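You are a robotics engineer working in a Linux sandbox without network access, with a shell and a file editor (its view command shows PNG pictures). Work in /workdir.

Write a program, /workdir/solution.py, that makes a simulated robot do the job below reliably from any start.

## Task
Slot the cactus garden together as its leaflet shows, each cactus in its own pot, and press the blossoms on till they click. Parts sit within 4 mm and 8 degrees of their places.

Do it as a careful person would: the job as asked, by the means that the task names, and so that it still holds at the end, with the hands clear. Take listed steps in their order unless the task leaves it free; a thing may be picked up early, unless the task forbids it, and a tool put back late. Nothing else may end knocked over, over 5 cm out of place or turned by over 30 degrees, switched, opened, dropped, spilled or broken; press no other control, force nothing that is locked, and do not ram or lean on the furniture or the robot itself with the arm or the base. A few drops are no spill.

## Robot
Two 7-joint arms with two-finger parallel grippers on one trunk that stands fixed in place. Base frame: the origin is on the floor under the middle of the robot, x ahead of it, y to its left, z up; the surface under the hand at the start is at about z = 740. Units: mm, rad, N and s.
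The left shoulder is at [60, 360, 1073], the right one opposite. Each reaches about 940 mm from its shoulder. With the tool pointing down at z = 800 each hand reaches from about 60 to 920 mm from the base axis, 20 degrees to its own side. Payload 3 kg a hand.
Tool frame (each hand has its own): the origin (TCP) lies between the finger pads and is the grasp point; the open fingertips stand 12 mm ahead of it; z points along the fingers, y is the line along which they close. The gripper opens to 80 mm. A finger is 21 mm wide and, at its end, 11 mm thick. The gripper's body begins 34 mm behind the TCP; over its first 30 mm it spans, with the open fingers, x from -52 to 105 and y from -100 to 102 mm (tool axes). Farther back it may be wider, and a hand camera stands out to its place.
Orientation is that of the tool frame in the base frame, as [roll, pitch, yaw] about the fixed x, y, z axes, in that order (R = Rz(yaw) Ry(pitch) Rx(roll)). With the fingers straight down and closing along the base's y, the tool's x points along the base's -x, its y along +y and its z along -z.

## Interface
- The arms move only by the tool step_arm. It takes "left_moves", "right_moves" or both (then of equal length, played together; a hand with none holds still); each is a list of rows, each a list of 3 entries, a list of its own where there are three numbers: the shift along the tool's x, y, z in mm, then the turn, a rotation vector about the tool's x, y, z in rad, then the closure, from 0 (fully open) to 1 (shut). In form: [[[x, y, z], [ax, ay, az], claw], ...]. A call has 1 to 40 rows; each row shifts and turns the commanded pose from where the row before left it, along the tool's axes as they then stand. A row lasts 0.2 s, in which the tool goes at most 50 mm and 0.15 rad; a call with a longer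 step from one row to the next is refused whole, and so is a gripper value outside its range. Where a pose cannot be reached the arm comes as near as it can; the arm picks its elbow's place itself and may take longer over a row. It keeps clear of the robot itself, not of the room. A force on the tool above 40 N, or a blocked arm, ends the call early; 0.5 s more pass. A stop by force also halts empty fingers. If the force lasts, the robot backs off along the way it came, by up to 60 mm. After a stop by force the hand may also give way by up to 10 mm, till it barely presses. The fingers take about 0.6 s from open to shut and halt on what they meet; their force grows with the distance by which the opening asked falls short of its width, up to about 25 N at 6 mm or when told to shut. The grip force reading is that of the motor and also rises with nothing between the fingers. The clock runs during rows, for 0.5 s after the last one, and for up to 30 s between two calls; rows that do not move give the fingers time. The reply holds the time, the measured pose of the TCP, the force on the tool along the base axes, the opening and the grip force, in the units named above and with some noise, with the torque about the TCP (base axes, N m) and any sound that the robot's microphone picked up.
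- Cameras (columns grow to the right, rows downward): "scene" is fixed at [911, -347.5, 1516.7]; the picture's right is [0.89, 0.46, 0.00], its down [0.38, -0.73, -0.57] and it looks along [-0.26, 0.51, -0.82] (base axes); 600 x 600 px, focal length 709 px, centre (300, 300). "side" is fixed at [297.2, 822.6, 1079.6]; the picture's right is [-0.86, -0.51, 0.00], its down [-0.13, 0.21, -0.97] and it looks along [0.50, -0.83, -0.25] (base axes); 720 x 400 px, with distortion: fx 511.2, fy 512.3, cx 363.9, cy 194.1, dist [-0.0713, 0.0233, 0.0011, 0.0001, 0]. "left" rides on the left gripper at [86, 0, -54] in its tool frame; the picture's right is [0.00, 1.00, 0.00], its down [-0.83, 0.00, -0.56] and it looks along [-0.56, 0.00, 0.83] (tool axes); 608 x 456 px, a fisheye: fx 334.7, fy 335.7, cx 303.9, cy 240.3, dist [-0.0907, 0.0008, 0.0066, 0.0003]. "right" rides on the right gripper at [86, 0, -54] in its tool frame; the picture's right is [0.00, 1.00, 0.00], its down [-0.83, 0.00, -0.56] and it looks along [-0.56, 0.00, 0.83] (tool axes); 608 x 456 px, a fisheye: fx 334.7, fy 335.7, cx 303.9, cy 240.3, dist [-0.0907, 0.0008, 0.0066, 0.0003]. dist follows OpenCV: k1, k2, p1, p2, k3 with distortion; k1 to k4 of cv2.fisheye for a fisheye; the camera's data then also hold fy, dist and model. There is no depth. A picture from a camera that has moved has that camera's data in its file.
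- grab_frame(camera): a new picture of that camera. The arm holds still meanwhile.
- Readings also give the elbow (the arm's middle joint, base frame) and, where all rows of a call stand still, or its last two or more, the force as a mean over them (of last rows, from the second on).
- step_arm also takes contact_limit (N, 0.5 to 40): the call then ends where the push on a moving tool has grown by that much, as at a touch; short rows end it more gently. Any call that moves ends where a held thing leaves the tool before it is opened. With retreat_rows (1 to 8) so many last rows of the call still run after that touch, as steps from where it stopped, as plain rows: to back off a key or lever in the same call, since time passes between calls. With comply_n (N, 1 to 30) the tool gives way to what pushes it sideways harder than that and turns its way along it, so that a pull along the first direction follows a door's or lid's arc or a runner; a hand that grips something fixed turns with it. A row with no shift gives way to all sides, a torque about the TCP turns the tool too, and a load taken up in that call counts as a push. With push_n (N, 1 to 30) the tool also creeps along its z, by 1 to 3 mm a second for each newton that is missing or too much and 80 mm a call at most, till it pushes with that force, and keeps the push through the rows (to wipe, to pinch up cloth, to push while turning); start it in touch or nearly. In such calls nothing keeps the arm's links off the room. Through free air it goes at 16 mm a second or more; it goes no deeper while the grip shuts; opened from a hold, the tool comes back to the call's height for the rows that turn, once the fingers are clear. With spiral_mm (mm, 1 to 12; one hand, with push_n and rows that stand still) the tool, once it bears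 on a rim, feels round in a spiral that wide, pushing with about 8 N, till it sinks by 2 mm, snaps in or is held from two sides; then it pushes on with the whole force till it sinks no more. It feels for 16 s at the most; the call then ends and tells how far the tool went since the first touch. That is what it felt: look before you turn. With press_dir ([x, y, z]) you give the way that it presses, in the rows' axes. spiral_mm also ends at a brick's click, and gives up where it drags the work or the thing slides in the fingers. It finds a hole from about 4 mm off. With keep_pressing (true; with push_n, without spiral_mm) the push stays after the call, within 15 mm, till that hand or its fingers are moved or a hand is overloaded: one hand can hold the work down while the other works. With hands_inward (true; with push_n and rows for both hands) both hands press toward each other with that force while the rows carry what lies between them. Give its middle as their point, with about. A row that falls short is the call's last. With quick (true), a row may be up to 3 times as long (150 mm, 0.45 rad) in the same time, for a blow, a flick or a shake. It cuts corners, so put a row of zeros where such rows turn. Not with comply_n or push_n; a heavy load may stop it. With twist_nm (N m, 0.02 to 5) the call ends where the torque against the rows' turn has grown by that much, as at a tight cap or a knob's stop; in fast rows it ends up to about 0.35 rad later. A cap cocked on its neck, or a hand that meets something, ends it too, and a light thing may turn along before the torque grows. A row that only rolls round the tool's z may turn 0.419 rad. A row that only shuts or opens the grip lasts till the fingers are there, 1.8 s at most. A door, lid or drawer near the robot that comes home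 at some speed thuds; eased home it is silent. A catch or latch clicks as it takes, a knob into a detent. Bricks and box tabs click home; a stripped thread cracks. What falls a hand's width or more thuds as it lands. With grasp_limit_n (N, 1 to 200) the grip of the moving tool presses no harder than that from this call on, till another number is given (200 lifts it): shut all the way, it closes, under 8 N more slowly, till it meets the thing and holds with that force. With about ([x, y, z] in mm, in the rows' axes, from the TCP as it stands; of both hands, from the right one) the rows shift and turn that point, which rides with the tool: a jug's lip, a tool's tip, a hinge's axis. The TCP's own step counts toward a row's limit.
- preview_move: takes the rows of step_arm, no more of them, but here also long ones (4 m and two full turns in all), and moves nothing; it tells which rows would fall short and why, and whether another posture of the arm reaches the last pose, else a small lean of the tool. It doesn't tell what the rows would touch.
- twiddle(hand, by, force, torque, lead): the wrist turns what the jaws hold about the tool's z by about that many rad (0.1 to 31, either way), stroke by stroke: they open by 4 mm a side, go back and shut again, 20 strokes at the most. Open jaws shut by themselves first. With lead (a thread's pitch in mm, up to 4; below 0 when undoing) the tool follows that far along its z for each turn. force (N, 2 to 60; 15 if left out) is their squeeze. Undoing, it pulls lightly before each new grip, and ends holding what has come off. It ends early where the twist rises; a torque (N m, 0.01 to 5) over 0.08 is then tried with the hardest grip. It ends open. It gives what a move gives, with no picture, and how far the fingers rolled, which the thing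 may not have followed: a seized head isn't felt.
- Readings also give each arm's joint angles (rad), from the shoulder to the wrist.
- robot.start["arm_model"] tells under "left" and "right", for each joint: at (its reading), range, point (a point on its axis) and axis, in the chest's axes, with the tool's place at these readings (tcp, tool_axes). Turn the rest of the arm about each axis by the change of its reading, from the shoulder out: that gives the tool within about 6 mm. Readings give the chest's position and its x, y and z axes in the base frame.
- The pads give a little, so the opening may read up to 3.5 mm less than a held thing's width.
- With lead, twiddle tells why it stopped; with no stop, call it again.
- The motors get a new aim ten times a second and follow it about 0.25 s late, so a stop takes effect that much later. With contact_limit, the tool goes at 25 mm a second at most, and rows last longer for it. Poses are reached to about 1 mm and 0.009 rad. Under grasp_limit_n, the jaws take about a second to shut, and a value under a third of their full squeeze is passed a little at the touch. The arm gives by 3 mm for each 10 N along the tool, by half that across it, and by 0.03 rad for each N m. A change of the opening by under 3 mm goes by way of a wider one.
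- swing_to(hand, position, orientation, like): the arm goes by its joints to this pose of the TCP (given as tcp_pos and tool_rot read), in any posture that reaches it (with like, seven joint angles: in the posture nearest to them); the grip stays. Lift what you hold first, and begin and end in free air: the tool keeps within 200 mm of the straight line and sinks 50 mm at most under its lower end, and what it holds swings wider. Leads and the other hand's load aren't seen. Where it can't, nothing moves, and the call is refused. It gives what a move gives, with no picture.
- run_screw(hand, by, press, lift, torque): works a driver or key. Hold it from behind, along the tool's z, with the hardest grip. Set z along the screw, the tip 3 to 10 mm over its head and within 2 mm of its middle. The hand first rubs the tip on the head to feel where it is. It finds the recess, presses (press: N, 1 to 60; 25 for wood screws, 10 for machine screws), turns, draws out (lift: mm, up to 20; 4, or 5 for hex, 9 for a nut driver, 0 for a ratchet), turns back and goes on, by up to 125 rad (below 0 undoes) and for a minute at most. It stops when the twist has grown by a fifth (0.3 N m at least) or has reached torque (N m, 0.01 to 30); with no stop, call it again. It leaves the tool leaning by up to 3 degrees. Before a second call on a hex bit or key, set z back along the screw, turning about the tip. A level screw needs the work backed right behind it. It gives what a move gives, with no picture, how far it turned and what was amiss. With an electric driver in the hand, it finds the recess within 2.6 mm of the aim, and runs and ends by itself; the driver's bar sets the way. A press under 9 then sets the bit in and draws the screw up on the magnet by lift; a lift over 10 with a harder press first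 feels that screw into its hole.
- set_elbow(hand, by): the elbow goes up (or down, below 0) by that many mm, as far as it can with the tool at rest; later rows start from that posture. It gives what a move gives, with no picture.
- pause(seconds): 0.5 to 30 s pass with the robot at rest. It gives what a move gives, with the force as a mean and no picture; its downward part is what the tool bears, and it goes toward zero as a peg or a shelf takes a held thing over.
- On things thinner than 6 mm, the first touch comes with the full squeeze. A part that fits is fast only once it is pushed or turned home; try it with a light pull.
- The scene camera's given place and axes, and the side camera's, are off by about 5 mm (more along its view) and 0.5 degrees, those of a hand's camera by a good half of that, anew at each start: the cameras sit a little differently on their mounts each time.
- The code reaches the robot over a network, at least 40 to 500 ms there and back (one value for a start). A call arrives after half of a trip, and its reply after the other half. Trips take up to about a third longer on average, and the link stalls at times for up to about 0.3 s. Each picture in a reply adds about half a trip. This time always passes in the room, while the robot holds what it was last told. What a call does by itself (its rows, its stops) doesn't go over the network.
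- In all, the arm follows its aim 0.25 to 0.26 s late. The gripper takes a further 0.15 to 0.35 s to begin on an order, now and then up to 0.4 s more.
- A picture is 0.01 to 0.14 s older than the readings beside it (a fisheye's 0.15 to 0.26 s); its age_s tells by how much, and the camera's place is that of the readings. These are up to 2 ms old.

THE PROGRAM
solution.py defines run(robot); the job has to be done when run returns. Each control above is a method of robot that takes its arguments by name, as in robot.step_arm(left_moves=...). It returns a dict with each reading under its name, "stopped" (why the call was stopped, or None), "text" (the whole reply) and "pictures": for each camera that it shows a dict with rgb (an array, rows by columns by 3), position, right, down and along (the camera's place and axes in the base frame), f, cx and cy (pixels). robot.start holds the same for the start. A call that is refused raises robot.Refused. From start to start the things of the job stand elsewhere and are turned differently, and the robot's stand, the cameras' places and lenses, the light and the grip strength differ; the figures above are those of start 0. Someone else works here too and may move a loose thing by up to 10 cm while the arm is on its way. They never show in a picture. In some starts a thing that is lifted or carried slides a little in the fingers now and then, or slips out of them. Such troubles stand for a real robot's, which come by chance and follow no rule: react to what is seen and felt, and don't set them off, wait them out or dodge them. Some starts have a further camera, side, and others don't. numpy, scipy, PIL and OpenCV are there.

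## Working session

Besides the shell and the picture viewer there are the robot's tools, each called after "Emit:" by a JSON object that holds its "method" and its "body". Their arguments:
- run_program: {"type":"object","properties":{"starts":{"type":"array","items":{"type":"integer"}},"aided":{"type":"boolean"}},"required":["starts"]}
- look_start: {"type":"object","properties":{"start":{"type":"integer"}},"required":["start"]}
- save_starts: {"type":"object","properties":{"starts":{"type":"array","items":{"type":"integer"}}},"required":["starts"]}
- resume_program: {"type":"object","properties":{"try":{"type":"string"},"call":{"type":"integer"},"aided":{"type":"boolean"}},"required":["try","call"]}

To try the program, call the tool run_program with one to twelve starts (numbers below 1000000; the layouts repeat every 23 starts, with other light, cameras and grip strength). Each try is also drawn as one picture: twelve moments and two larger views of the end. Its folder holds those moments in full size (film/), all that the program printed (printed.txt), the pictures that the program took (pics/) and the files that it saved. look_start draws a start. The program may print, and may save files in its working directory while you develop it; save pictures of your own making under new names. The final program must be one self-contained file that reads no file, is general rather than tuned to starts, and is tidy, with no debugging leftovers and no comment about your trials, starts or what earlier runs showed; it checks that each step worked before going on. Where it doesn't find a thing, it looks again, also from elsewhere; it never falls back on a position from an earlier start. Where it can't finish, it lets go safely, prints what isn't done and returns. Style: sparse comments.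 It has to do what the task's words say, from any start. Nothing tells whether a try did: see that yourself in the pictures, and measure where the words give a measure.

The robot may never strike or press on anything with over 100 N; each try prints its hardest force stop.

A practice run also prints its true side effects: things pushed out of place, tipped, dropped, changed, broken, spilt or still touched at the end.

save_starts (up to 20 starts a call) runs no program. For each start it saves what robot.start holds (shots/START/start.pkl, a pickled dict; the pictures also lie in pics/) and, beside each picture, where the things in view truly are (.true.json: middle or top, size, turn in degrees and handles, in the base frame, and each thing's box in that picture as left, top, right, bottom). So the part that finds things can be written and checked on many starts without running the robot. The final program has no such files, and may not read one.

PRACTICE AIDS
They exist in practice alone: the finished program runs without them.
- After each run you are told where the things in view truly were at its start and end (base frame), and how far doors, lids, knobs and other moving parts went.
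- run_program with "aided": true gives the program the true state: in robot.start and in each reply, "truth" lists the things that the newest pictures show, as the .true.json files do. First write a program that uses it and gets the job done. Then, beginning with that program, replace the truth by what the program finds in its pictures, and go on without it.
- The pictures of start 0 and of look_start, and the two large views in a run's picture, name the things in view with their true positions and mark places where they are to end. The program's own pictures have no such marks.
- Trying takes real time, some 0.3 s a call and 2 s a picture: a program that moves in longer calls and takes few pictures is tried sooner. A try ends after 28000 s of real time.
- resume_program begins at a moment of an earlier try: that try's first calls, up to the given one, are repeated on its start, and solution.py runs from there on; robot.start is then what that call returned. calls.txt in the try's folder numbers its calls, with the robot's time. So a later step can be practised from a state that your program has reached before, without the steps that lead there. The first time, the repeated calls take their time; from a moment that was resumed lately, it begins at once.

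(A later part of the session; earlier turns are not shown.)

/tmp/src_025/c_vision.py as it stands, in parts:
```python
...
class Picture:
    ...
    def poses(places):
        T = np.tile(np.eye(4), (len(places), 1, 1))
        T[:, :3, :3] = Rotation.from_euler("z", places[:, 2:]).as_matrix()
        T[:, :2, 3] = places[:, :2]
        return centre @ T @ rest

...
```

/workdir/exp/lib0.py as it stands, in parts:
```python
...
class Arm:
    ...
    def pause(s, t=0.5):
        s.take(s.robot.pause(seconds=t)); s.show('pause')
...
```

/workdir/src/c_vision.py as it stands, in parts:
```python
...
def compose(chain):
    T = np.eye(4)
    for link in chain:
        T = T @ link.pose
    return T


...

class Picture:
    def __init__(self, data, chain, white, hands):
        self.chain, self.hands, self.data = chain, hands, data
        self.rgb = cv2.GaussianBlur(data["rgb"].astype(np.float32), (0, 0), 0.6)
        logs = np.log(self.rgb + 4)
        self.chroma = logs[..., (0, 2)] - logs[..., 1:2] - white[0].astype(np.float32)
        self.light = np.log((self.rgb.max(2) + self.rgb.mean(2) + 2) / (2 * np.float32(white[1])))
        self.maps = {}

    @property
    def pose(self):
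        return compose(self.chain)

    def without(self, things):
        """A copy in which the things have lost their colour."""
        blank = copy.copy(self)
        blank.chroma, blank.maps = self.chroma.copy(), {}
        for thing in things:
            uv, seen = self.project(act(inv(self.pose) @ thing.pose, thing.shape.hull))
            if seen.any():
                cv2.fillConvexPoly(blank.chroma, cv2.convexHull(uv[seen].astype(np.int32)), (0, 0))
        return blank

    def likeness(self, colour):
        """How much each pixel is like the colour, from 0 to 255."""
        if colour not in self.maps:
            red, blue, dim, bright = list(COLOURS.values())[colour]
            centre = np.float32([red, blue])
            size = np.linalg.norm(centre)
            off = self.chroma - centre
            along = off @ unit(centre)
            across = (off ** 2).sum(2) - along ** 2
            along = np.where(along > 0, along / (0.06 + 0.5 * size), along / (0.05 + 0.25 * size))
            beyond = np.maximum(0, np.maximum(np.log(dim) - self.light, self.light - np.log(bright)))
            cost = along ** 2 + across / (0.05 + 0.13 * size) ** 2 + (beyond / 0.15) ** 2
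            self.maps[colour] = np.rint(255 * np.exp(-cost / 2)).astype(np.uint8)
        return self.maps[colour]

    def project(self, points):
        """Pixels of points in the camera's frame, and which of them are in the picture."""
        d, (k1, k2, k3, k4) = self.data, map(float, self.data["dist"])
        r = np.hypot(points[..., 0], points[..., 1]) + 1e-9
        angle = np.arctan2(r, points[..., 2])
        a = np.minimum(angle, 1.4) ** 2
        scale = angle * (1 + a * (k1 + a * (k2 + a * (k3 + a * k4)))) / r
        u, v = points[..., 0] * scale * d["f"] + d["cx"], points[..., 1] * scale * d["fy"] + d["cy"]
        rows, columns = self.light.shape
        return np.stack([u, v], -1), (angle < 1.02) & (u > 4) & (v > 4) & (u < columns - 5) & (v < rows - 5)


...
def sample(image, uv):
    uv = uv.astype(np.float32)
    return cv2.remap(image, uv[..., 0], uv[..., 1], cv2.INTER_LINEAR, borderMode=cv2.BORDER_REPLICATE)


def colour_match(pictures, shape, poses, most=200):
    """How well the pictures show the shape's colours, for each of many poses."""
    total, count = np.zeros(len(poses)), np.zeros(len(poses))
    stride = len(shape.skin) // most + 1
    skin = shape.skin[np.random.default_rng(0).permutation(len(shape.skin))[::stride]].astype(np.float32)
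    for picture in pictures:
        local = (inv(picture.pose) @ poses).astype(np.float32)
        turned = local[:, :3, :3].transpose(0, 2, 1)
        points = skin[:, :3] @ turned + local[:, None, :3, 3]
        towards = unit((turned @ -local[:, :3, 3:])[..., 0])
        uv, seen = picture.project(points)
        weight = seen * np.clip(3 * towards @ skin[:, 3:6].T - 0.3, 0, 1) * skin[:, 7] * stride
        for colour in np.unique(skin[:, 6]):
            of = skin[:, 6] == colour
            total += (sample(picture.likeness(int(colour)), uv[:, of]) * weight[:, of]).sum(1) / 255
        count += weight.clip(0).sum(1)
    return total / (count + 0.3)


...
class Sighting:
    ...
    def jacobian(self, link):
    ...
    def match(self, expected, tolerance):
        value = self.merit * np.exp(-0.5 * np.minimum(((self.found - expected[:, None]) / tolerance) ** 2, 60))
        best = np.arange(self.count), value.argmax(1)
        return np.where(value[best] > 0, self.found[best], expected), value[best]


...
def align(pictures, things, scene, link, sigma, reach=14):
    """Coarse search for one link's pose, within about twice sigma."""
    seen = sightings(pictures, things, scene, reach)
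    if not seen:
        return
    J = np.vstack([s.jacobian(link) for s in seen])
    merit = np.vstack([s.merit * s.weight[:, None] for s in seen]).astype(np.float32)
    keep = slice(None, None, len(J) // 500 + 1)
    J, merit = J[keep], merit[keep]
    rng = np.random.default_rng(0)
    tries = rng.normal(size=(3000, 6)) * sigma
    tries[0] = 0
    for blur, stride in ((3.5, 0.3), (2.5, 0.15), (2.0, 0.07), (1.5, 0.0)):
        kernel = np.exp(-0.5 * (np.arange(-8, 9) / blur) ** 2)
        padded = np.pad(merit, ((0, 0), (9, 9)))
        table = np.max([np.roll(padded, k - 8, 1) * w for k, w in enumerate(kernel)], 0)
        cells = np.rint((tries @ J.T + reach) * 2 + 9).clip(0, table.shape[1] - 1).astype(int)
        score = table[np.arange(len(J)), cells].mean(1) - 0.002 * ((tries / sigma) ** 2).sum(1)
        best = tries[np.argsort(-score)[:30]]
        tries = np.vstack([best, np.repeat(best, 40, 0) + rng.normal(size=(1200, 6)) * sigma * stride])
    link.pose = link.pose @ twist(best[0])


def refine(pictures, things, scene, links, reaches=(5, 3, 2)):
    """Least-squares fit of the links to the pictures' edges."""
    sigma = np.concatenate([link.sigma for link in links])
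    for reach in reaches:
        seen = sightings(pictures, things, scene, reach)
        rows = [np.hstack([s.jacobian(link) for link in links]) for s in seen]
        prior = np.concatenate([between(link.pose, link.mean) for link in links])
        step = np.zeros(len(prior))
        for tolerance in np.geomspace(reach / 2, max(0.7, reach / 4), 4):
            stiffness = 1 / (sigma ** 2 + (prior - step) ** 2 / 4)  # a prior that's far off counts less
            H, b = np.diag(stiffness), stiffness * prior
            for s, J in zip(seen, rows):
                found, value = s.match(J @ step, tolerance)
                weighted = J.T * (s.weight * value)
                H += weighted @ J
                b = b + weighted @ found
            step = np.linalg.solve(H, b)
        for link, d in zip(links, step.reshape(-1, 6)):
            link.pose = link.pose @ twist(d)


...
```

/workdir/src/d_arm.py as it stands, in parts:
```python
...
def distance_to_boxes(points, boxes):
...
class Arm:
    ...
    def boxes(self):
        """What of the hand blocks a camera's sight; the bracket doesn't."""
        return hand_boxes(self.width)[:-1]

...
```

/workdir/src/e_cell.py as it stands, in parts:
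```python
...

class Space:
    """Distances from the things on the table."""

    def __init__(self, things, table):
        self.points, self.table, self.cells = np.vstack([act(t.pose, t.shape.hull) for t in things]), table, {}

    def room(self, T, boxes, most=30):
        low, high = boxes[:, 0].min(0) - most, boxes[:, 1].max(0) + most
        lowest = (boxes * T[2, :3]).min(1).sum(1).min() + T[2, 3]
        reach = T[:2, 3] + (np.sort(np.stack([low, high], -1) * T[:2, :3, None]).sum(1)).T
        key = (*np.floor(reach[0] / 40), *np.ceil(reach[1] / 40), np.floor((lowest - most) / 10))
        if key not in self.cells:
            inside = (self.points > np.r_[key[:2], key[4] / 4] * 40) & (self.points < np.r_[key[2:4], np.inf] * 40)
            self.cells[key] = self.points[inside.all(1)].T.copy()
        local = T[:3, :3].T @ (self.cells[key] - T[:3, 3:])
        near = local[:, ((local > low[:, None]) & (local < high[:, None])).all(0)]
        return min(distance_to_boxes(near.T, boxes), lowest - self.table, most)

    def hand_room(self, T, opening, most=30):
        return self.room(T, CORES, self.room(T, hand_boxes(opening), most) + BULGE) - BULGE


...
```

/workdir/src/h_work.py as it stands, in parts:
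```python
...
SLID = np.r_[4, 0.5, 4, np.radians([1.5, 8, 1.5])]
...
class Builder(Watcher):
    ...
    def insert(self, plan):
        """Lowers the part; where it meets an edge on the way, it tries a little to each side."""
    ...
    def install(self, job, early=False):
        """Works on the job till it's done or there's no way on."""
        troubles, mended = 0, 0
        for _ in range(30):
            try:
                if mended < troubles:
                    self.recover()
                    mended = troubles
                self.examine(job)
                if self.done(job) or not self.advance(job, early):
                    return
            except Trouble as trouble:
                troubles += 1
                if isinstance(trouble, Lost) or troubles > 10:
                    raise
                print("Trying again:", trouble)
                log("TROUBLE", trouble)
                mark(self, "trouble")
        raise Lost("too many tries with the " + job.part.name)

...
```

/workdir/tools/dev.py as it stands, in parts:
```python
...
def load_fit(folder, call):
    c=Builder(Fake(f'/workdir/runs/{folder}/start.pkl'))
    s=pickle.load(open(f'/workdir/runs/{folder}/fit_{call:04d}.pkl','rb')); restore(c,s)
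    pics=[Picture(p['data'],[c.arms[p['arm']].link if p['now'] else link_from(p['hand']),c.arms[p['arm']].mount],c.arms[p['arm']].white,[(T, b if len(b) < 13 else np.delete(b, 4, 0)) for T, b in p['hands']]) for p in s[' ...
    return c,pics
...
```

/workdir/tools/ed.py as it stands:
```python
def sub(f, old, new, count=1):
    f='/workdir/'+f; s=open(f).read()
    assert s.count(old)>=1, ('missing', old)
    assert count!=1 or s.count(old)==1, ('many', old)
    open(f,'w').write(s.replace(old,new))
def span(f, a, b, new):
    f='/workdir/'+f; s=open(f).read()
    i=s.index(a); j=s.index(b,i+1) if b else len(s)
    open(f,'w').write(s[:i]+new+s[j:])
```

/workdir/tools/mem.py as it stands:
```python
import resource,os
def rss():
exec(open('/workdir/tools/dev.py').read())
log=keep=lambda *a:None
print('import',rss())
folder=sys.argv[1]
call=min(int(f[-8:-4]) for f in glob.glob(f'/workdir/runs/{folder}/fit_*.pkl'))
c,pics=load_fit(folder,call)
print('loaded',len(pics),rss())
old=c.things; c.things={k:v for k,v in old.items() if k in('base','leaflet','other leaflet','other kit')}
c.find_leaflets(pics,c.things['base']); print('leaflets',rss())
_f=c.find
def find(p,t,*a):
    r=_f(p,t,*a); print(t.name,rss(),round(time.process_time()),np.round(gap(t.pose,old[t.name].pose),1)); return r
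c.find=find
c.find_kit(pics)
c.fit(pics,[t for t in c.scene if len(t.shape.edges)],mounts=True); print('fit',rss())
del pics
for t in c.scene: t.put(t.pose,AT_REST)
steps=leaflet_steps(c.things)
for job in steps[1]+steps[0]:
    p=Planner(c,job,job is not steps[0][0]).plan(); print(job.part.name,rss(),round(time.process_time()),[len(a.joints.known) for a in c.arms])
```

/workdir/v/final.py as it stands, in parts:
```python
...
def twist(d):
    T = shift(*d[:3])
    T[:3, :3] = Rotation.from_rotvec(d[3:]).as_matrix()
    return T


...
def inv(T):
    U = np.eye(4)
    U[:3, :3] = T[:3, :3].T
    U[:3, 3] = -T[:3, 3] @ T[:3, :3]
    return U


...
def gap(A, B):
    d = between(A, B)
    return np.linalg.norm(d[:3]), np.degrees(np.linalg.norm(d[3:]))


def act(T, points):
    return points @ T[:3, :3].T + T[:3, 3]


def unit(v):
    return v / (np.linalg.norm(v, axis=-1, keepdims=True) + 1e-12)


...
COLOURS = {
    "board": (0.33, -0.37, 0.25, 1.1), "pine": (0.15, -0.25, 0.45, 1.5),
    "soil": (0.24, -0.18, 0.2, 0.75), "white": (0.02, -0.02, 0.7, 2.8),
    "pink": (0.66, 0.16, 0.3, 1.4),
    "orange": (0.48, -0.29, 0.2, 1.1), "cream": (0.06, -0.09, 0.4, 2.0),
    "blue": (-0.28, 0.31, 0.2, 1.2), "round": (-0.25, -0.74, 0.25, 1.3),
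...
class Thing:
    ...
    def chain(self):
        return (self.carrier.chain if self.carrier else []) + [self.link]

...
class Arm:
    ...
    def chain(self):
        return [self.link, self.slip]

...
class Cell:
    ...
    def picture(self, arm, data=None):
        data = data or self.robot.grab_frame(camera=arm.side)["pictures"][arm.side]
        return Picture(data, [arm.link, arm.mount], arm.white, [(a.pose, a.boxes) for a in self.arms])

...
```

```bash
cd /workdir && for d in runs/040_start1*; do echo "$d pics=$(ls $d/pics/*.png | wc -l) last=$(ls $d/pics | tail -1) printed=$(wc -c < $d/printed.txt)"; done; head -c 600 runs/040_start106/printed.txt; echo; sed -n 1,45p runs/040_start107/calls.txt | cut -c1-110; cat src/a_math.py | head -30
```

```text
runs/040_start106 pics=20 last=044_right.png printed=0
runs/040_start107 pics=172 last=677_right.png printed=82
runs/040_start108 pics=18 last=038_right.png printed=0
runs/040_start109 pics=18 last=038_right.png printed=0
runs/040_start110 pics=18 last=038_right.png printed=0
runs/040_start111 pics=18 last=038_right.png printed=0
runs/040_start112 pics=18 last=038_right.png printed=0
runs/040_start113 pics=18 last=038_right.png printed=0
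runs/040_start114 pics=18 last=038_right.png printed=0
runs/040_start115 pics=163 last=648_left.png printed=85
runs/040_start116 pics=18 last=038_right.png printed=0
runs/040_start117 pics=21 last=046_right.png printed=0

1 3.8 s swing_to
2 6.3 s swing_to
3 6.5 s grab_frame
4 8.5 s swing_to
5 8.7 s grab_frame
6 12.4 s swing_to
7 12.6 s grab_frame
8 16.0 s swing_to
9 16.2 s grab_frame
10 18.7 s swing_to
11 18.9 s grab_frame
12 21.2 s swing_to
13 21.4 s grab_frame
14 24.8 s swing_to
15 25.0 s grab_frame
16 28.7 s swing_to
17 31.4 s swing_to
18 31.6 s grab_frame
19 33.7 s swing_to
20 33.9 s grab_frame
21 37.7 s swing_to
22 37.8 s grab_frame
23 41.4 s swing_to
24 41.5 s grab_frame
25 44.2 s swing_to
26 44.3 s grab_frame
27 46.9 s swing_to
28 47.0 s grab_frame
29 50.4 s swing_to
30 50.5 s grab_frame
31 51.5 s step_arm
32 55.3 s swing_to
33 56.2 s grab_frame
34 59.5 s step_arm
35 61.6 s swing_to
36 65.8 s swing_to
37 66.8 s grab_frame
38 70.3 s step_arm
39 73.0 s step_arm
40 74.8 s step_arm
41 77.3 s step_arm
42 79.7 s step_arm
43 81.9 s step_arm
44 82.8 s grab_frame
45 90.7 s swing_to
"""Assembles the cactus garden: one hand carries each part, the other hand's camera watches."""
import collections
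import contextlib
import copy
import functools
import itertools
import re

import cv2
import numpy as np
from scipy.spatial.transform import Rotation

# ---------------------------------------------------------------- poses (4 x 4, mm)


def shift(x=0.0, y=0.0, z=0.0):
    T = np.eye(4)
    T[:3, 3] = x, y, z
    return T


def twist(d):
    T = shift(*d[:3])
    T[:3, :3] = Rotation.from_rotvec(d[3:]).as_matrix()
    return T


def turn(axis, degrees):
    return twist(np.radians(degrees) * np.eye(6)[3 + "xyz".index(axis)])
```

```bash
cd /workdir && export OMP_NUM_THREADS=1 OPENBLAS_NUM_THREADS=1; cat tools/build.sh tools/final.py; time python3 tools/mem.py 039_start61; uname -a; cat /sys/fs/cgroup/memory.max /sys/fs/cgroup/memory.events 2>/dev/null; dmesg 2>/dev/null | tail -5
```

```text
#!/bin/bash
# build.sh [extra files]: solution.py = src/*.py + extras
cd /workdir; cat src/*.py "$@" > solution.py; python3 -c "import ast;ast.parse(open('solution.py').read())" && wc -l solution.py
import re,glob,ast,sys
out=[]
for f in sorted(glob.glob('/workdir/src/*.py')):
    for l in open(f):
        s=l.strip()
        if re.match(r'(log|keep|mark|compare)\(',s) or s.endswith('# dbg') or re.match(r'if .*: log\(',s): continue
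        out.append(l)
t=''.join(out).rstrip('\n')+'\n'
ast.parse(t)
open(sys.argv[1] if len(sys.argv)>1 else '/workdir/solution.py','w').write(t)
print(len(out),'lines; longest',max(map(len,out)))
# names
import builtins,symtable
tree=ast.parse(t)
top=symtable.symtable(t,'s','exec')
defined={s.get_name() for s in top.get_symbols() if s.is_assigned() or s.is_imported() or s.is_namespace()}
used=set()
def walk(tab):
    for s in tab.get_symbols():
        if s.is_referenced() and (s.is_global() or tab is top):
            used.add(s.get_name())
            if s.get_name() not in defined and not hasattr(builtins,s.get_name()): print('UNDEFINED',s.get_name(),tab.get_name())
    for c in tab.get_children(): walk(c)
walk(top)
print('unused globals',defined-used-{'run'})
attrs={n.attr for n in ast.walk(tree) if isinstance(n,ast.Attribute) and isinstance(n.ctx,ast.Load)}
meth={n.name for c in ast.walk(tree) if isinstance(c,ast.ClassDef) for n in c.body if isinstance(n,ast.FunctionDef)}
stored={n.attr for n in ast.walk(tree) if isinstance(n,ast.Attribute) and isinstance(n.ctx,ast.Store)}
print('unused attrs',(meth|stored)-attrs-{'__init__'})

for fn in ast.walk(tree):
    if isinstance(fn,ast.FunctionDef):
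        names=[n for n in ast.walk(fn) if isinstance(n,ast.Name)]
        un={n.id for n in names if isinstance(n.ctx,ast.Store)}|{a.arg for a in fn.args.args}
        un-={n.id for n in names if isinstance(n.ctx,ast.Load)}|{'_','self'}
        if un: print('unused in',fn.name,un)
import hwm 83 rss 83 anon 41
loaded 14 hwm 230 rss 230 anon 184
leaflets hwm 231 rss 231 anon 184
pegged rack hwm 286 rss 284 anon 235 7 [0. 0.]
broad rack hwm 286 rss 284 anon 235 11 [0.1 0. ]
fence block hwm 286 rss 284 anon 235 15 [0.2 0.3]
fence hwm 294 rss 282 anon 233 18 [0. 0.]
broad round hwm 294 rss 282 anon 233 20 [0.  0.1]
broad tall hwm 294 rss 282 anon 233 21 [0.1 0. ]
broad paddle hwm 294 rss 292 anon 243 23 [0. 0.]
pegged round hwm 303 rss 271 anon 223 25 [0.1 0.1]
pegged tall hwm 303 rss 293 anon 245 27 [0.1 0.1]
pegged paddle hwm 303 rss 293 anon 245 29 [0. 0.]
sign hwm 303 rss 295 anon 247 31 [0. 0.]
blossom 0 hwm 309 rss 297 anon 248 34 [ 0.2 57.2]
blossom 1 hwm 320 rss 277 anon 228 36 [54.4 59.6]
blossom 2 hwm 320 rss 277 anon 228 38 [54.4  0.3]
blue pot hwm 344 rss 344 anon 295 43 [0.1 0.1]
orange pot hwm 356 rss 349 anon 300 46 [0.1 0.2]
cream pot hwm 356 rss 351 anon 303 50 [0.1 0.1]
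fit hwm 405 rss 365 anon 317
blue pot hwm 405 rss 392 anon 343 89 [1743, 1657]
cream pot hwm 405 rss 396 anon 347 117 [3628, 3799]
orange pot hwm 407 rss 397 anon 349 146 [5803, 5692]
fence hwm 407 rss 397 anon 349 146 [5829, 5720]
Linux vm 6.18.44-fc-v3296 #1 SMP PREEMPT_DYNAMIC @0 x86_64 GNU/Linux
real	2m48.388s
user	2m24.600s
sys	0m2.076s
```

```bash
cd /workdir && cat tools/ed.py tools/dev.py; cat exp/dbg.py; cat exp/e6.py; grep -n "\.rgb\|\.chroma\|\.light\|\.data\b" src/*.py exp/dbg.py tools/*.py | grep -v "^tools/old" | head -40; ls runs/040_start107/pics | grep png | head -24 | tr '\n' ' '
```

```text
def sub(f, old, new, count=1):
    f='/workdir/'+f; s=open(f).read()
    assert s.count(old)>=1, ('missing', old)
    assert count!=1 or s.count(old)==1, ('many', old)
    open(f,'w').write(s.replace(old,new))
def span(f, a, b, new):
    f='/workdir/'+f; s=open(f).read()
    i=s.index(a); j=s.index(b,i+1) if b else len(s)
    open(f,'w').write(s[:i]+new+s[j:])
import sys, json, glob, pickle, time
sys.path.insert(0,'/workdir/tools')
import numpy as np, cv2
np.set_printoptions(precision=2, suppress=True, linewidth=200)
for f in sorted(glob.glob('/workdir/src/*.py')):
    exec(compile(open(f).read(), f, 'exec'))
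from mont import mont
import cam as camtool
from truth import truth
def cam_pose(d):
    T=np.eye(4); T[:3,:4]=np.column_stack([d['right'],d['down'],d['along'],d['position']])
    u,_,v=np.linalg.svd(T[:3,:3]); T[:3,:3]=u@v
    return T
def overlay(pic, things, scene, scale=3, crop=None, gain=1.5, reach=3):
    im=np.clip(pic.data['rgb'][:,:,::-1].astype(np.float32)*gain,0,255).astype(np.uint8)
    im=cv2.resize(im,None,fx=scale,fy=scale,interpolation=cv2.INTER_CUBIC)
    alluv=[]
    for s in sightings([pic],things,scene,reach):
        f,v=s.match(np.zeros(s.count),1.0)
        alluv.append(s.uv)
        for uv,val in zip(s.uv,v):
            c=(0,255,0) if val>0.35 else (0,255,255) if val>0.12 else (0,0,255)
            cv2.circle(im,tuple(np.rint(((uv+0.5)*scale-0.5)*16).astype(int)),16 if scale>1.5 else 8,c,-1,cv2.LINE_AA,4)
    if crop=='auto' and alluv:
        a=np.vstack(alluv); crop=(max(0,int(a[:,0].min())-15),max(0,int(a[:,1].min())-15),int(a[:,0].max())+15,int(a[:,1].max())+15)
    if crop and crop!='auto': im=im[int(crop[1]*scale):int(crop[3]*scale),int(crop[0]*scale):int(crop[2]*scale)]
    return im
exec(open('/workdir/exp/dbg.py').read())
class Fake:
    Refused=Exception
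    def __init__(s,f):
        s.start=pickle.load(open(f,'rb')); s.start.setdefault('arm_model',pickle.load(open('/workdir/runs/017_start0/start.pkl','rb'))['arm_model'])
def load_fit(folder, call):
    c=Builder(Fake(f'/workdir/runs/{folder}/start.pkl'))
    s=pickle.load(open(f'/workdir/runs/{folder}/fit_{call:04d}.pkl','rb')); restore(c,s)
    pics=[Picture(p['data'],[c.arms[p['arm']].link if p['now'] else link_from(p['hand']),c.arms[p['arm']].mount],c.arms[p['arm']].white,[(T, b if len(b) < 13 else np.delete(b, 4, 0)) for T, b in p['hands']]) for p in s['pics']]
    return c,pics
def load_mark(folder, call):
    c=Builder(Fake(f'/workdir/runs/{folder}/start.pkl'))
    s=pickle.load(open(f'/workdir/runs/{folder}/mark_{call:04d}.pkl','rb')); restore(c,s)
    return c,s
import pickle, time, os, traceback
np.set_printoptions(precision=2, suppress=True, linewidth=200)
DEG = np.r_[1, 1, 1, 57.3, 57.3, 57.3]
CALLS = [0]
def log(*a):
    with open('log.txt', 'a') as f: print(file=f, *[round(float(x), 2) if isinstance(x, (float, np.floating)) else np.array(x, float) if isinstance(x, tuple) else x for x in a])
TRUE = {'base': 'garden base', 'fence': 'picket fence', 'sign': 'yellow sign'}
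def true_name(n):
    if n.startswith(('broad', 'pegged')) and 'rack' not in n: return n + ' cactus half'
    if n.startswith('blossom'): return 'pink blossom'
    return TRUE.get(n, n)
def compare(cell, truth, names=None):
    if not truth: return
    out = []
    for t in cell.scene:
        c = [x for x in truth if x['name'] == true_name(t.name)]
        if not c or names and t.name not in names: continue
        h = t.shape.boxes[:, 1, 2].max()
        p = act(t.pose, np.array([0, 0, h / 2]))
        if leaning(t.pose) > 5:
            x = min(c, key=lambda x: np.linalg.norm(p - x['centre']))
            out.append('%s %s lean %.0f true %s at %s' % (t.name, np.round(p - x['centre'], 1), leaning(t.pose), x['tilt'], x['centre'])); continue
        x = min(c, key=lambda x: np.linalg.norm(p - x['centre']))
        m = 60 if 'blossom' in t.name else 180
        out.append('%s %s %.1f%s' % (t.name, np.round(p - x['centre'], 1), (heading(t.pose) - x['yaw'] - 90 + m / 2) % m - m / 2, ' tilt %d' % x['tilt'] if x['tilt'] else ''))
    log('; '.join(out))
_shapes = {}
def shape_for(n):
    n = 'leaflet' if 'leaflet' in n else 'blossom' if 'blossom' in n else n
    if n not in _shapes:
        _shapes[n] = (board_shape() if n == 'base' else neighbour_shape() if n == 'other kit' else leaflet_shape() if n == 'leaflet' else block_shape(36, 230, 16) if n == 'fence block'
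            else block_shape(210, 80, 22) if n == 'broad rack' else block_shape(170, 116, 22) if n == 'pegged rack'
            else plate_shape(n, 'white', 10) if n == 'fence' else plate_shape(n, 'yellow', 10) if n == 'sign' else blossom_shape() if n == 'blossom'
            else pot_shape(n.split()[0]) if n.endswith('pot') else plate_shape(n, n.split()[1], 24))
    return _shapes[n]
def link_state(l): return (l.pose, l.mean, l.sigma)
def link_from(s):
    l = Link(s[1], s[2]); l.pose = s[0]; return l
def state_of(cell):
    key = {id(t): n for n, t in cell.things.items()}
    key.update({id(a): a.side for a in cell.arms})
    return dict(things={n: (link_state(t.link), key.get(id(t.carrier))) for n, t in cell.things.items()},
                flags={n: (t.origin, t.aim, t.missing, t.strayed, t.clicked) for n, t in cell.things.items()},
                arms=[dict(link=link_state(a.link), slip=link_state(a.slip), mount=link_state(a.mount), opening=a.opening, held=key.get(id(a.held)),
                           reply={k: v for k, v in a.reply.items() if k != 'pictures'}) for a in cell.arms],
                table=cell.table, wall=cell.wall, call=CALLS[0])
def restore(cell, s):
    cell.things = {n: Thing('leaflet' if 'leaflet' in n else n, shape_for(n)) for n in s['things']}
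    by = dict(cell.things, left=cell.arms[0], right=cell.arms[1])
    for n, (l, c) in s['things'].items():
        cell.things[n].link, cell.things[n].carrier = link_from(l), by.get(c)
    for n, fl in s.get('flags', {}).items():
        t = cell.things[n]; t.origin, t.aim, t.missing, t.strayed, t.clicked = fl
    for a, d in zip(cell.arms, s['arms']):
        a.link, a.slip, a.mount, a.opening, a.held, a.reply = link_from(d['link']), link_from(d['slip']), link_from(d['mount']), d['opening'], by.get(d['held']), d['reply']
    cell.table, cell.wall = s['table'], s['wall']
def mark(cell, name, plan=None):
    s = state_of(cell); s['name'] = name
    if plan: s['plan'] = dict(arm=plan.arm.side, grasp=plan.grasp, width=plan.width, seat=plan.seat, ending=plan.ending, stop=plan.job.depth == 0)
    pickle.dump(s, open('mark_%04d.pkl' % CALLS[0], 'wb'))
    log('#%d %s t=%.0f cpu=%.0f' % (CALLS[0], name, max(a.reply['t'] for a in cell.arms), time.process_time()))
def keep(cell, pictures):
    s = state_of(cell)
    s['pics'] = [dict(data={k: v for k, v in p.data.items()}, hand=link_state(p.chain[0]), now=any(p.chain[0] is a.link for a in cell.arms), arm=int(p.chain[1] is cell.arms[1].mount), hands=p.hands) for p in pictures]
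    pickle.dump(s, open('fit_%04d.pkl' % CALLS[0], 'wb'))
class Counted:
    def __init__(s, robot, start=None):
        s.robot, s.Refused, s.start, s.last, s.truth = robot, robot.Refused, start or robot.start, None, robot.start.get('truth')
        s.seen = {}
        pickle.dump(s.start, open('start.pkl', 'wb'))
    def __getattr__(s, name):
        def call(**k):
            CALLS[0] += 1
            s.last = r = getattr(s.robot, name)(**k)
            s.truth = r.get('truth') or s.truth
            for t in r.get('truth') or []:
                key = t['name']
                if key == 'pink blossom':
                    known = s.seen.setdefault(key, [])
                    if not any(np.linalg.norm(np.array(o['centre']) - t['centre']) < 3 for o in known):
                        known.append(t)
                        with open('moves.txt', 'a') as f: f.write('%d %s %s yaw %s tilt %s\n' % (CALLS[0], key, t['centre'], t['yaw'], t['tilt']))
                    continue
                old = s.seen.get(key)
                if old is None or np.linalg.norm(np.array(old['centre']) - t['centre']) > 3 or abs(old['tilt'] - t['tilt']) > 5:
                    s.seen[key] = t
                    with open('moves.txt', 'a') as f: f.write('%d %s %s yaw %s tilt %s%s\n' % (CALLS[0], key, t['centre'], t['yaw'], t['tilt'], '' if old else ' FIRST'))
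            for a in getattr(s, 'cell', None).arms if s.__dict__.get('cell') else ():
                c = [t for t in r.get('truth') or [] if a.held and t['name'] == true_name(a.held.name)]
                if c and a.side + '_tcp_pos' in r:
                    T = shift(*r[a.side + '_tcp_pos']); T[:3, :3] = Rotation.from_euler('xyz', r[a.side + '_tool_rot']).as_matrix()
                    p = min((act(inv(T), np.array(t['centre'])) for t in c), key=np.linalg.norm)
                    old = s.seen.get('hand' + a.side)
                    if old and old[0] is a.slip and np.linalg.norm(p - old[1]) > 3: log('  TRUE SLIDE', CALLS[0], a.held.name, p - old[1], r[a.side + '_gripper_width'])
                    if not old or old[0] is not a.slip or np.linalg.norm(p - old[1]) > 3: s.seen['hand' + a.side] = (a.slip, p)
            with open('replies.txt', 'a') as f:
                rows = k.get('left_moves') or k.get('right_moves') or []
                f.write('%d %s %s n=%d %s\n   %s\n' % (CALLS[0], name, 'L' if 'left_moves' in k else 'R' if 'right_moves' in k else '', len(rows), {a: b for a, b in k.items() if 'moves' not in a}, r['text'].replace('\n', ' | ')))
            return r
        return call
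def resumed(robot, folder, call, cls=None):
    start = pickle.load(open('/workdir/runs/%s/start.pkl' % folder, 'rb'))
    cell = (cls or Builder)(Counted(robot, start))
    f = '/workdir/runs/%s/mark_%04d.pkl' % (folder, call)
    s = pickle.load(open(f if os.path.exists(f) else f.replace('mark_', 'fit_'), 'rb'))
    restore(cell, s); CALLS[0] = call
    return cell, s
def plan_from(cell, job, s):
    p = s['plan']
    return Plan(0, job, cell.arms[p['arm'] == 'right'], p['grasp'], p['width'], p['seat'], p['ending'])
def describe(p, c):
    if p is None: return 'NONE'
    job = p.job
    T = job.host.pose @ p.seat @ p.ending @ p.grasp; sp = c.space(job.part)
    r0 = min(sp.hand_room(raised(job.part.pose @ p.grasp, h), p.width + SPARE) for h in (0, 12, 25, 45)); r1 = min(sp.hand_room(raised(T, h), release_opening(p)) for h in (0, 12, 25, 45))
    return '%s w%d t%d y%d e%d/%d r%d,%d s%d,%d c%.0f' % (p.arm.side[0], p.width, np.degrees(np.arccos(-T[2, 2])), heading(T @ DOWN), gap(p.ending, np.eye(4))[1], p.ending[2, 3], r0, r1, p.arm.slack(job.part.pose @ p.grasp), p.arm.slack(T), p.cost) + (' SLIDE %s' % (inv(job.host.pose) @ job.part.pose - job.seat)[:2, 3].round().astype(int).__neg__() if not p.width else ' @%s/%d' % (job.seat[:2, 3].astype(int), heading(job.seat)) if job.depth == 0 else '')
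def sound(arm):
    return ' '.join(l for l in arm.reply['text'].split('\n') if not l.startswith(('left', 'right', 'chest', 't:', 'stopped', 'truth')))[:200]
def DEBUG_APART(arm, target):
    import gc
    cell = [o for o in gc.get_objects() if isinstance(o, Cell)][0]
    a, b, o = arm.angles, arm.joints.posture(target), cell.other(arm).spheres()
    return np.array([apart(arm.joints.spheres(a + f * (b - a)), o) for f in np.linspace(0, 1, 6)]).round(), np.degrees(b).round()
_run, _Builder = run, Builder
def run(robot):
    import resource
    global Builder
    robot = Counted(robot)
    class Builder(_Builder):
        def survey(self):
            robot.cell = self
            keep(self, super().survey())
            compare(self, robot.start.get('truth'))
            mark(self, 'surveyed')
        def place(self, plan):
            arm, part = plan.arm, plan.job.part
            kind = [k for k in TODO if k in part.name]
            if kind:
                TODO.remove(kind[0])
                f = RNG.uniform(0.25, 0.9); goal = self.aim(plan, plan.entry + 25)
                T = arm.pose.copy() if f < 0.5 else goal.copy()
                T[:3, 3] = (1 - f) * arm.pose[:3, 3] + f * goal[:3, 3] + RNG.normal(size=3) * 10
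                T[2, 3] = max(arm.pose[2, 3], goal[2, 3]) + RNG.uniform(0, 25)
                while self.space().room(raised(T @ inv(arm.pose) @ part.pose, -10), part.shape.boxes) < 12 or self.space().hand_room(T, 80) < 15: T = raised(T, 10)
                if ROOMY:
                    sp, base, in_use, spots = self.space(), self.things['base'].pose, self.stretch(), []
                    for x, y in lattice(range(-60, 121, 15), range(-300, 301, 15)):
                        U = base @ shift(x, y, 30)
                        if in_use(U[:3, 3]) and abs(y) > 120 and x < 60: spots.append((Space([t for t in self.scene if t is not part and act(t.pose, t.shape.hull)[:, 2].max() > 775], -np.inf).room(U, np.array([[(0, 0, 0), (0, 0, 60.)]]), 110) + RNG.uniform(0, 15), U))
                    for _, U in sorted(spots, key=lambda s: -s[0])[:60]:
                        T = shift(*U[:2, 3] - arm.pose[:2, 3]) @ arm.pose @ turn('x', RNG.normal() * 15) @ turn('y', RNG.normal() * 15)
                        T[2, 3] = 780
                        while sp.room(raised(T @ inv(arm.pose) @ part.pose, -10), part.shape.boxes) < 20 or sp.hand_room(T, 80) < 20: T = raised(T, 10)
                        if arm.slack(T) > 10 and self.route(arm, T, 0, True): break
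                ok = self.travel(arm, T)
                log('INJECT', part.name, ok, T[:3, 3])
                arm.opening = min(80, arm.width + 10)
                robot.step_arm(**arm.rows([arm.pose] * 5))
                arm.grip(0)
            super().place(plan)
    RNG = np.random.default_rng(int(abs(robot.start['left_tcp_pos'][0] * robot.start['right_tcp_pos'][1]) * 10) + SEED)
    TODO = list(DROPS(RNG))
    try:
        _run(robot)
    except Exception as e:
        log(traceback.format_exc()); print('FAILED', repr(e)[:200])
    print('calls', CALLS[0], 'rss', resource.getrusage(0).ru_maxrss // 1000, 'cpu', round(time.process_time()))
SEED = ROOMY = 0
def DROPS(rng): return []
src/c_vision.py:66:        self.chain, self.hands, self.data = chain, hands, data
src/c_vision.py:67:        self.rgb = cv2.GaussianBlur(data["rgb"].astype(np.float32), (0, 0), 0.6)
src/c_vision.py:68:        logs = np.log(self.rgb + 4)
src/c_vision.py:69:        self.chroma = logs[..., (0, 2)] - logs[..., 1:2] - white[0].astype(np.float32)
src/c_vision.py:70:        self.light = np.log((self.rgb.max(2) + self.rgb.mean(2) + 2) / (2 * np.float32(white[1])))
src/c_vision.py:80:        blank.chroma, blank.maps = self.chroma.copy(), {}
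src/c_vision.py:84:                cv2.fillConvexPoly(blank.chroma, cv2.convexHull(uv[seen].astype(np.int32)), (0, 0))
src/c_vision.py:93:            off = self.chroma - centre
src/c_vision.py:97:            beyond = np.maximum(0, np.maximum(np.log(dim) - self.light, self.light - np.log(bright)))
src/c_vision.py:104:        d, (k1, k2, k3, k4) = self.data, map(float, self.data["dist"])
src/c_vision.py:110:        rows, columns = self.light.shape
src/c_vision.py:169:        total += (seen * np.clip(sample(picture.light, a) - sample(picture.light, b), -0.3, 0.3)).sum(1)
src/c_vision.py:252:        profile = sum(sample(picture.rgb, line + k * tangent[:, None]) for k in (-1, 0, 1)) / 3
exp/dbg.py:64:    s['pics'] = [dict(data={k: v for k, v in p.data.items()}, hand=link_state(p.chain[0]), now=any(p.chain[0] is a.link for a in cell.arms), arm=int(p.chain[1] is cell.arms[1].mount), hands=p.hands) for p in pictures]
tools/dev.py:15:    im=np.clip(pic.data['rgb'][:,:,::-1].astype(np.float32)*gain,0,255).astype(np.uint8)
000_left.png 000_right.png 000_scene.png 000_side.png 004_left.png 006_left.png 009_left.png 011_left.png 014_left.png 016_left.png 019_left.png 023_right.png 025_right.png 028_right.png 030_right.png 033_right.png 035_right.png 038_right.png 041_right.png 047_right.png 057_right.png 064_right.png 065_left.png 069_right.png 
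```

```bash
cd /workdir && export OMP_NUM_THREADS=1 OPENBLAS_NUM_THREADS=1 && python3 - <<'EOF'
import sys; sys.path.insert(0,'tools')
from ed import *
f='src/c_vision.py'
span(f,'class Picture:','    def project(self, points):','''class Picture:
    FINE = 64  # steps to a grey level

    def __init__(self, data, chain, white, hands):
        self.chain, self.hands, self.data, self.cast = chain, hands, data, white[0].astype(np.float32)
        rgb = cv2.GaussianBlur(data["rgb"].astype(np.float32), (0, 0), 0.6)
        self.rgb = np.rint(rgb * self.FINE).astype(np.uint16)
        self.light = np.log((rgb.max(2) + rgb.mean(2) + 2) / (2 * np.float32(white[1])))
        self.maps, self.blanks = {}, []

    @property
    def pose(self):
        return compose(self.chain)

    def without(self, things):
        """A copy in which the things have lost their colour."""
        blank = copy.copy(self)
        views = [self.project(act(inv(self.pose) @ thing.pose, thing.shape.hull)) for thing in things]
        blank.maps, blank.blanks = {}, [cv2.convexHull(uv[seen].astype(np.int32)) for uv, seen in views if seen.any()]
        return blank

    def likeness(self, colour):
        """How much each pixel is like the colour, from 0 to 255."""
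        if colour not in self.maps:
            red, blue, dim, bright = list(COLOURS.values())[colour]
            logs = np.log(self.rgb / np.float32(self.FINE) + 4)
            chroma = np.ascontiguousarray(logs[..., ::2] - logs[..., 1:2] - self.cast)
            for outline in self.blanks:
                cv2.fillConvexPoly(chroma, outline, (0, 0))
            centre = np.float32([red, blue])
            size = np.linalg.norm(centre)
            off = chroma - centre
            along = off @ unit(centre)
            across = (off ** 2).sum(2) - along ** 2
            along = np.where(along > 0, along / (0.06 + 0.5 * size), along / (0.05 + 0.25 * size))
            beyond = np.maximum(0, np.maximum(np.log(dim) - self.light, self.light - np.log(bright)))
            cost = along ** 2 + across / (0.05 + 0.13 * size) ** 2 + (beyond / 0.15) ** 2
            self.maps[colour] = np.rint(255 * np.exp(-cost / 2)).astype(np.uint8)
        return self.maps[colour]

''')
sub(f,'''    """How well the pictures show the shape's colours, for each of many poses."""
''','''    """How well the pictures show the shape's colours, for each of many poses."""
    if len(poses) > 2000:
        return np.concatenate([colour_match(pictures, shape, half, most) for half in np.array_split(poses, 2)])
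''')
sub(f,'''sum(sample(picture.rgb, line + k * tangent[:, None]) for k in (-1, 0, 1)) / 3''','''sum(sample(picture.rgb, line + k * tangent[:, None]) for k in (-1, 0, 1)) / np.float32(3 * picture.FINE)''')
sub(f,'''        rows = [np.hstack([s.jacobian(link) for link in links]) for s in seen]
''','''        moving = [[link in s.thing.chain + s.picture.chain for link in links] for s in seen]
        rows = [(np.flatnonzero(np.repeat(used, 6)), np.hstack([s.jacobian(link) for link in itertools.compress(links, used)]))
                for s, used in zip(seen, moving)]
''')
sub(f,'''            for s, J in zip(seen, rows):
                found, value = s.match(J @ step, tolerance)
                weighted = J.T * (s.weight * value)
                H += weighted @ J
                b = b + weighted @ found
''','''            for s, (columns, J) in zip(seen, rows):
                found, value = s.match(J @ step[columns], tolerance)
                weighted = J.T * (s.weight * value)
                H[np.ix_(columns, columns)] += weighted @ J
                b[columns] += weighted @ found
''')
sub(f,'''        cells = np.rint((tries @ J.T + reach) * 2 + 9).clip(0, table.shape[1] - 1).astype(int)
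''','''        cells = np.rint(np.float32(2 * tries) @ J.T + (2 * reach + 9)).clip(0, table.shape[1] - 1).astype(np.int16)
''')
sub(f,'''    J, merit = J[keep], merit[keep]
''','''    J, merit = J[keep].astype(np.float32), merit[keep]
''')
EOF
grep -n "refine(\|align(" src/*.py | grep -v "def "; time python3 tools/mem.py 039_start61
```

```text
src/c_vision.py:369:            align(pictures, things, scene, link, wide, 30)
src/c_vision.py:371:        align(pictures, things, scene, link, link.sigma * 0.7)
src/c_vision.py:372:        refine(pictures, things, scene, [link], (4, 2))
src/e_cell.py:226:        refine(pictures, things, self.scene, links + extra)
src/e_cell.py:235:                align(pictures, [thing], scene, thing.link, sigma * (1.5, 1.5, 0.5, 0.1, 0.1, 0.4), 30)
src/e_cell.py:236:            align(pictures, [thing], scene, thing.link, sigma * 0.5)
src/e_cell.py:237:            refine(pictures, [thing], scene, [thing.link], (3, 2))
src/f_survey.py:88:                align([picture], [board], self.scene, hand, wide, 30)
src/h_work.py:95:                align([picture], [thing], self.scene, thing.link, AT_REST * 0.7)
import hwm 83 rss 83 anon 41
loaded 14 hwm 167 rss 160 anon 113
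leaflets hwm 167 rss 163 anon 115
pegged rack hwm 199 rss 197 anon 148 6 [0. 0.]
broad rack hwm 199 rss 197 anon 148 9 [0.1 0. ]
fence block hwm 200 rss 190 anon 142 12 [0.2 0.3]
fence hwm 220 rss 200 anon 152 15 [0. 0.]
broad round hwm 220 rss 210 anon 162 17 [0.1 0. ]
broad tall hwm 220 rss 219 anon 170 19 [0.1 0. ]
broad paddle hwm 226 rss 226 anon 177 20 [0. 0.]
pegged round hwm 228 rss 228 anon 179 22 [0.1 0.1]
pegged tall hwm 229 rss 229 anon 180 24 [0.1 0.1]
pegged paddle hwm 229 rss 229 anon 180 26 [0. 0.]
sign hwm 239 rss 239 anon 190 28 [0. 0.]
blossom 0 hwm 244 rss 244 anon 195 31 [ 0.2 57.1]
blossom 1 hwm 244 rss 244 anon 195 34 [54.4 59.5]
blossom 2 hwm 244 rss 244 anon 195 35 [54.4  0.3]
blue pot hwm 254 rss 252 anon 203 39 [0.1 0.1]
orange pot hwm 259 rss 259 anon 211 43 [0.1 0.2]
cream pot hwm 273 rss 263 anon 215 47 [0.1 0.1]
fit hwm 273 rss 270 anon 222
blue pot hwm 390 rss 390 anon 341 77 [1727, 1643]
cream pot hwm 400 rss 393 anon 344 100 [3612, 3786]
orange pot hwm 407 rss 394 anon 345 123 [5781, 5673]
fence hwm 407 rss 394 anon 345 123 [5807, 5701]
real	2m4.245s
user	2m2.450s
sys	0m0.901s
```

```bash
cd /workdir && export OMP_NUM_THREADS=1 OPENBLAS_NUM_THREADS=1 && python3 - <<'EOF'
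import sys; sys.path.insert(0,'tools')
from ed import *
f='src/e_cell.py'
span(f,'class Space:','    def hand_room(self','''class Space:
    """Distances from the things on the table."""

    def __init__(self, things, table):
        self.points, self.table = np.vstack([act(t.pose, t.shape.hull) for t in things]), table
        x, y, z = columns = np.ascontiguousarray(self.points.T, np.float32)
        self.within = functools.lru_cache(600)(lambda x0, y0, x1, y1, z0: columns.compress(
            (x > x0) & (y > y0) & (x < x1) & (y < y1) & (z > z0), 1))

    def room(self, T, boxes, most=30):
        low, high = boxes[:, 0].min(0) - most, boxes[:, 1].max(0) + most
        lowest = (boxes * T[2, :3]).min(1).sum(1).min() + T[2, 3]
        reach = T[:2, 3] + (np.sort(np.stack([low, high], -1) * T[:2, :3, None]).sum(1)).T
        points = self.within(*np.floor(reach[0] / 40) * 40, *np.ceil(reach[1] / 40) * 40, (lowest - most) // 10 * 10)
        T, low, high = np.float32(T), np.float32(low), np.float32(high)
        local = T[:3, :3].T @ (points - T[:3, 3:])
        near = local.compress(((local > low[:, None]) & (local < high[:, None])).all(0), 1)
        return min(float(distance_to_boxes(near.T, np.float32(boxes))), lowest - self.table, most)

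''')
EOF
grep -n "\.cells\b\|\.points\b" src/*.py | head -20; python3 tools/mem2.py 039_start61 2>&1 | tail -3; sed -i 's/,\[(len(s.points),len(s.cells).*$/)/' tools/mem2.py; python3 tools/mem2.py 039_start61 p | cut -c1-150
```

```text
src/c_vision.py:250:        self.points = act(camera, points[seen])
src/c_vision.py:281:                J += sign * np.c_[g, np.cross(act(inv(frame), self.points), g)]
src/e_cell.py:18:        self.points, self.table = np.vstack([act(t.pose, t.shape.hull) for t in things]), table
src/e_cell.py:19:        x, y, z = columns = np.ascontiguousarray(self.points.T, np.float32)
src/e_cell.py:42:        self.points = np.random.default_rng(0).permutation(hull)[:60].astype(np.float32)
src/e_cell.py:46:                np.maximum.at(heights, self.cells(points), points[:, 2])
src/e_cell.py:54:        points = self.points @ np.swapaxes(poses[..., :3, :3], -1, -2) + poses[..., None, :3, 3]
src/e_cell.py:55:        return points[..., 2] - self.heights[self.cells(points)]
src/e_cell.py:100:        used = act(back, self.space().points)[:, :2]
    P=Planner(c,job,True); p=P.plan(); print(job.part.name,describe(p,c),rss(),round(time.process_time()),len(P.rooms),[(len(s.points),len(s.cells),sum(v.nbytes for v in s.cells.values())//10**6) for s in (P.now,P.later)])
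                                                                                                                                           ^^^^^^^
AttributeError: 'Space' object has no attribute 'cells'
hwm 112 rss 112 anon 66
blue pot r w67 t7 y3 e0/0 r4,16 s22,42 c26 @[-36  82]/-29 hwm 174 rss 167 anon 120 24 9294
cream pot r w53 t22 y168 e0/0 r8,16 s22,37 c24 @[-36 -96]/-15 hwm 184 rss 176 anon 129 46 7902
orange pot l w53 t15 y-161 e0/0 r6,13 s26,36 c18 @[-36  28]/15 hwm 195 rss 182 anon 136 64 5276
         11164279 function calls (11163931 primitive calls) in 62.800 seconds

   Ordered by: internal time
   List reduced from 246 to 18 due to restriction <18>

   ncalls  tottime  percall  cumtime  percall filename:lineno(function)
    64694    9.251    0.000   27.513    0.000 /workdir/src/e_cell.py:23(room)
    83432    6.520    0.000    9.390    0.000 /workdir/src/d_arm.py:28(distance_to_boxes)
   780201    6.452    0.000    6.452    0.000 {method 'reduce' of 'numpy.ufunc' objects}
    11098    6.280    0.001   13.340    0.001 /workdir/src/d_arm.py:78(solutions)
   121073    4.213    0.000    4.535    0.000 /workdir/src/d_arm.py:44(spin)
    79290    2.167    0.000    2.167    0.000 {method 'compress' of 'numpy.ndarray' objects}
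    14596    2.121    0.000    3.166    0.000 /workdir/src/e_cell.py:20(<lambda>)
    39765    1.084    0.000   17.078    0.000 /workdir/src/d_arm.py:95(posture)
    50309    1.018    0.000    2.338    0.000 /workdir/src/d_arm.py:75(margin)
    32074    0.902    0.000    2.096    0.000 /workdir/src/b_shapes.py:226(hand_boxes)
    94359    0.797    0.000    0.797    0.000 {method 'round' of 'numpy.ndarray' objects}
     9369    0.656    0.000    1.989    0.000 /workdir/src/d_arm.py:64(frames)
    40725    0.635    0.000    0.931    0.000 /workdir/src/a_math.py:32(inv)
   389244    0.613    0.000    0.613    0.000 {built-in method __new__ of type object at 0x7f2291dd9c40}
```

```bash
cd /workdir && export OMP_NUM_THREADS=1 OPENBLAS_NUM_THREADS=1 && python3 - <<'EOF'
import sys; sys.path.insert(0,'tools')
from ed import *
sub('src/h_work.py','''        troubles, mended = 0, 0
''','''        troubles, mended = 0, 0
        self.robot.pause(seconds=0.5)  # so that the link isn't silent through several jobs' planning
''')
EOF
python3 tools/final.py && cp solution.py bak/final_c.py && cp -r src bak/src_041 && cat > /tmp/t.py <<'EOF'
exec(open('/workdir/tools/dev.py').read())
import importlib.util
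log=keep=lambda *a:None
old={}
for f in sorted(glob.glob('/workdir/bak/src_040/*.py')): exec(compile(open(f).read(),f,'exec'),old)
old['log']=old['keep']=log
folder='039_start61'
calls=sorted(int(f[-8:-4]) for f in glob.glob(f'/workdir/runs/{folder}/fit_*.pkl'))[3:60:7]
for call in calls:
    res=[]
    for new in (1,0):
        c,pics=load_fit(folder,call)
        th=[t for t in c.scene if t.carrier in c.arms] or [min([t for t in c.scene if len(t.shape.edges)],key=lambda t:np.linalg.norm(t.pose[:3,3]-pics[0].pose[:3,3]))]
        t=th[0]; link=t.carrier.slip if t.carrier in c.arms else t.link
        link.pose=link.pose@twist(np.r_[1,0.3,-1,0,0.01,0])
        ns=globals() if new else old
        if not new: pics=[old['Picture'](p.data,p.chain,[a.white for a in c.arms if a.mount is p.chain[1]][0],p.hands) for p in pics]
        ns['line_up'](pics,[t],c.scene,link,SLID)
        ns['refine'](pics,[t],c.scene,[link]+list(dict.fromkeys(p.chain[0] for p in pics)))
        res.append((t.pose,ns['agreement'](pics,[t],c.scene)))
    print(call,t.name,np.round(gap(res[0][0],res[1][0]),3),round(res[0][1],3),round(res[1][1],3))
EOF
python3 /tmp/t.py
```

```text
2368 lines; longest 128
unused globals set()
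unused attrs set()
62 blossom 0 [0.   0.01] 0.527 0.528
100 base [0. 0.] 0.713 0.713
139 blue pot [0.03 0.02] 0.491 0.491
190 sign [0. 0.] 0.0 0.0
227 blue pot [0.01 0.02] 0.491 0.493
275 orange pot [0.01 0.01] 0.517 0.516
318 sign [0. 0.] 0.0 0.0
367 broad round [0.02 0.02] 0.549 0.548
409 sign [0. 0.] 0.526 0.526
```

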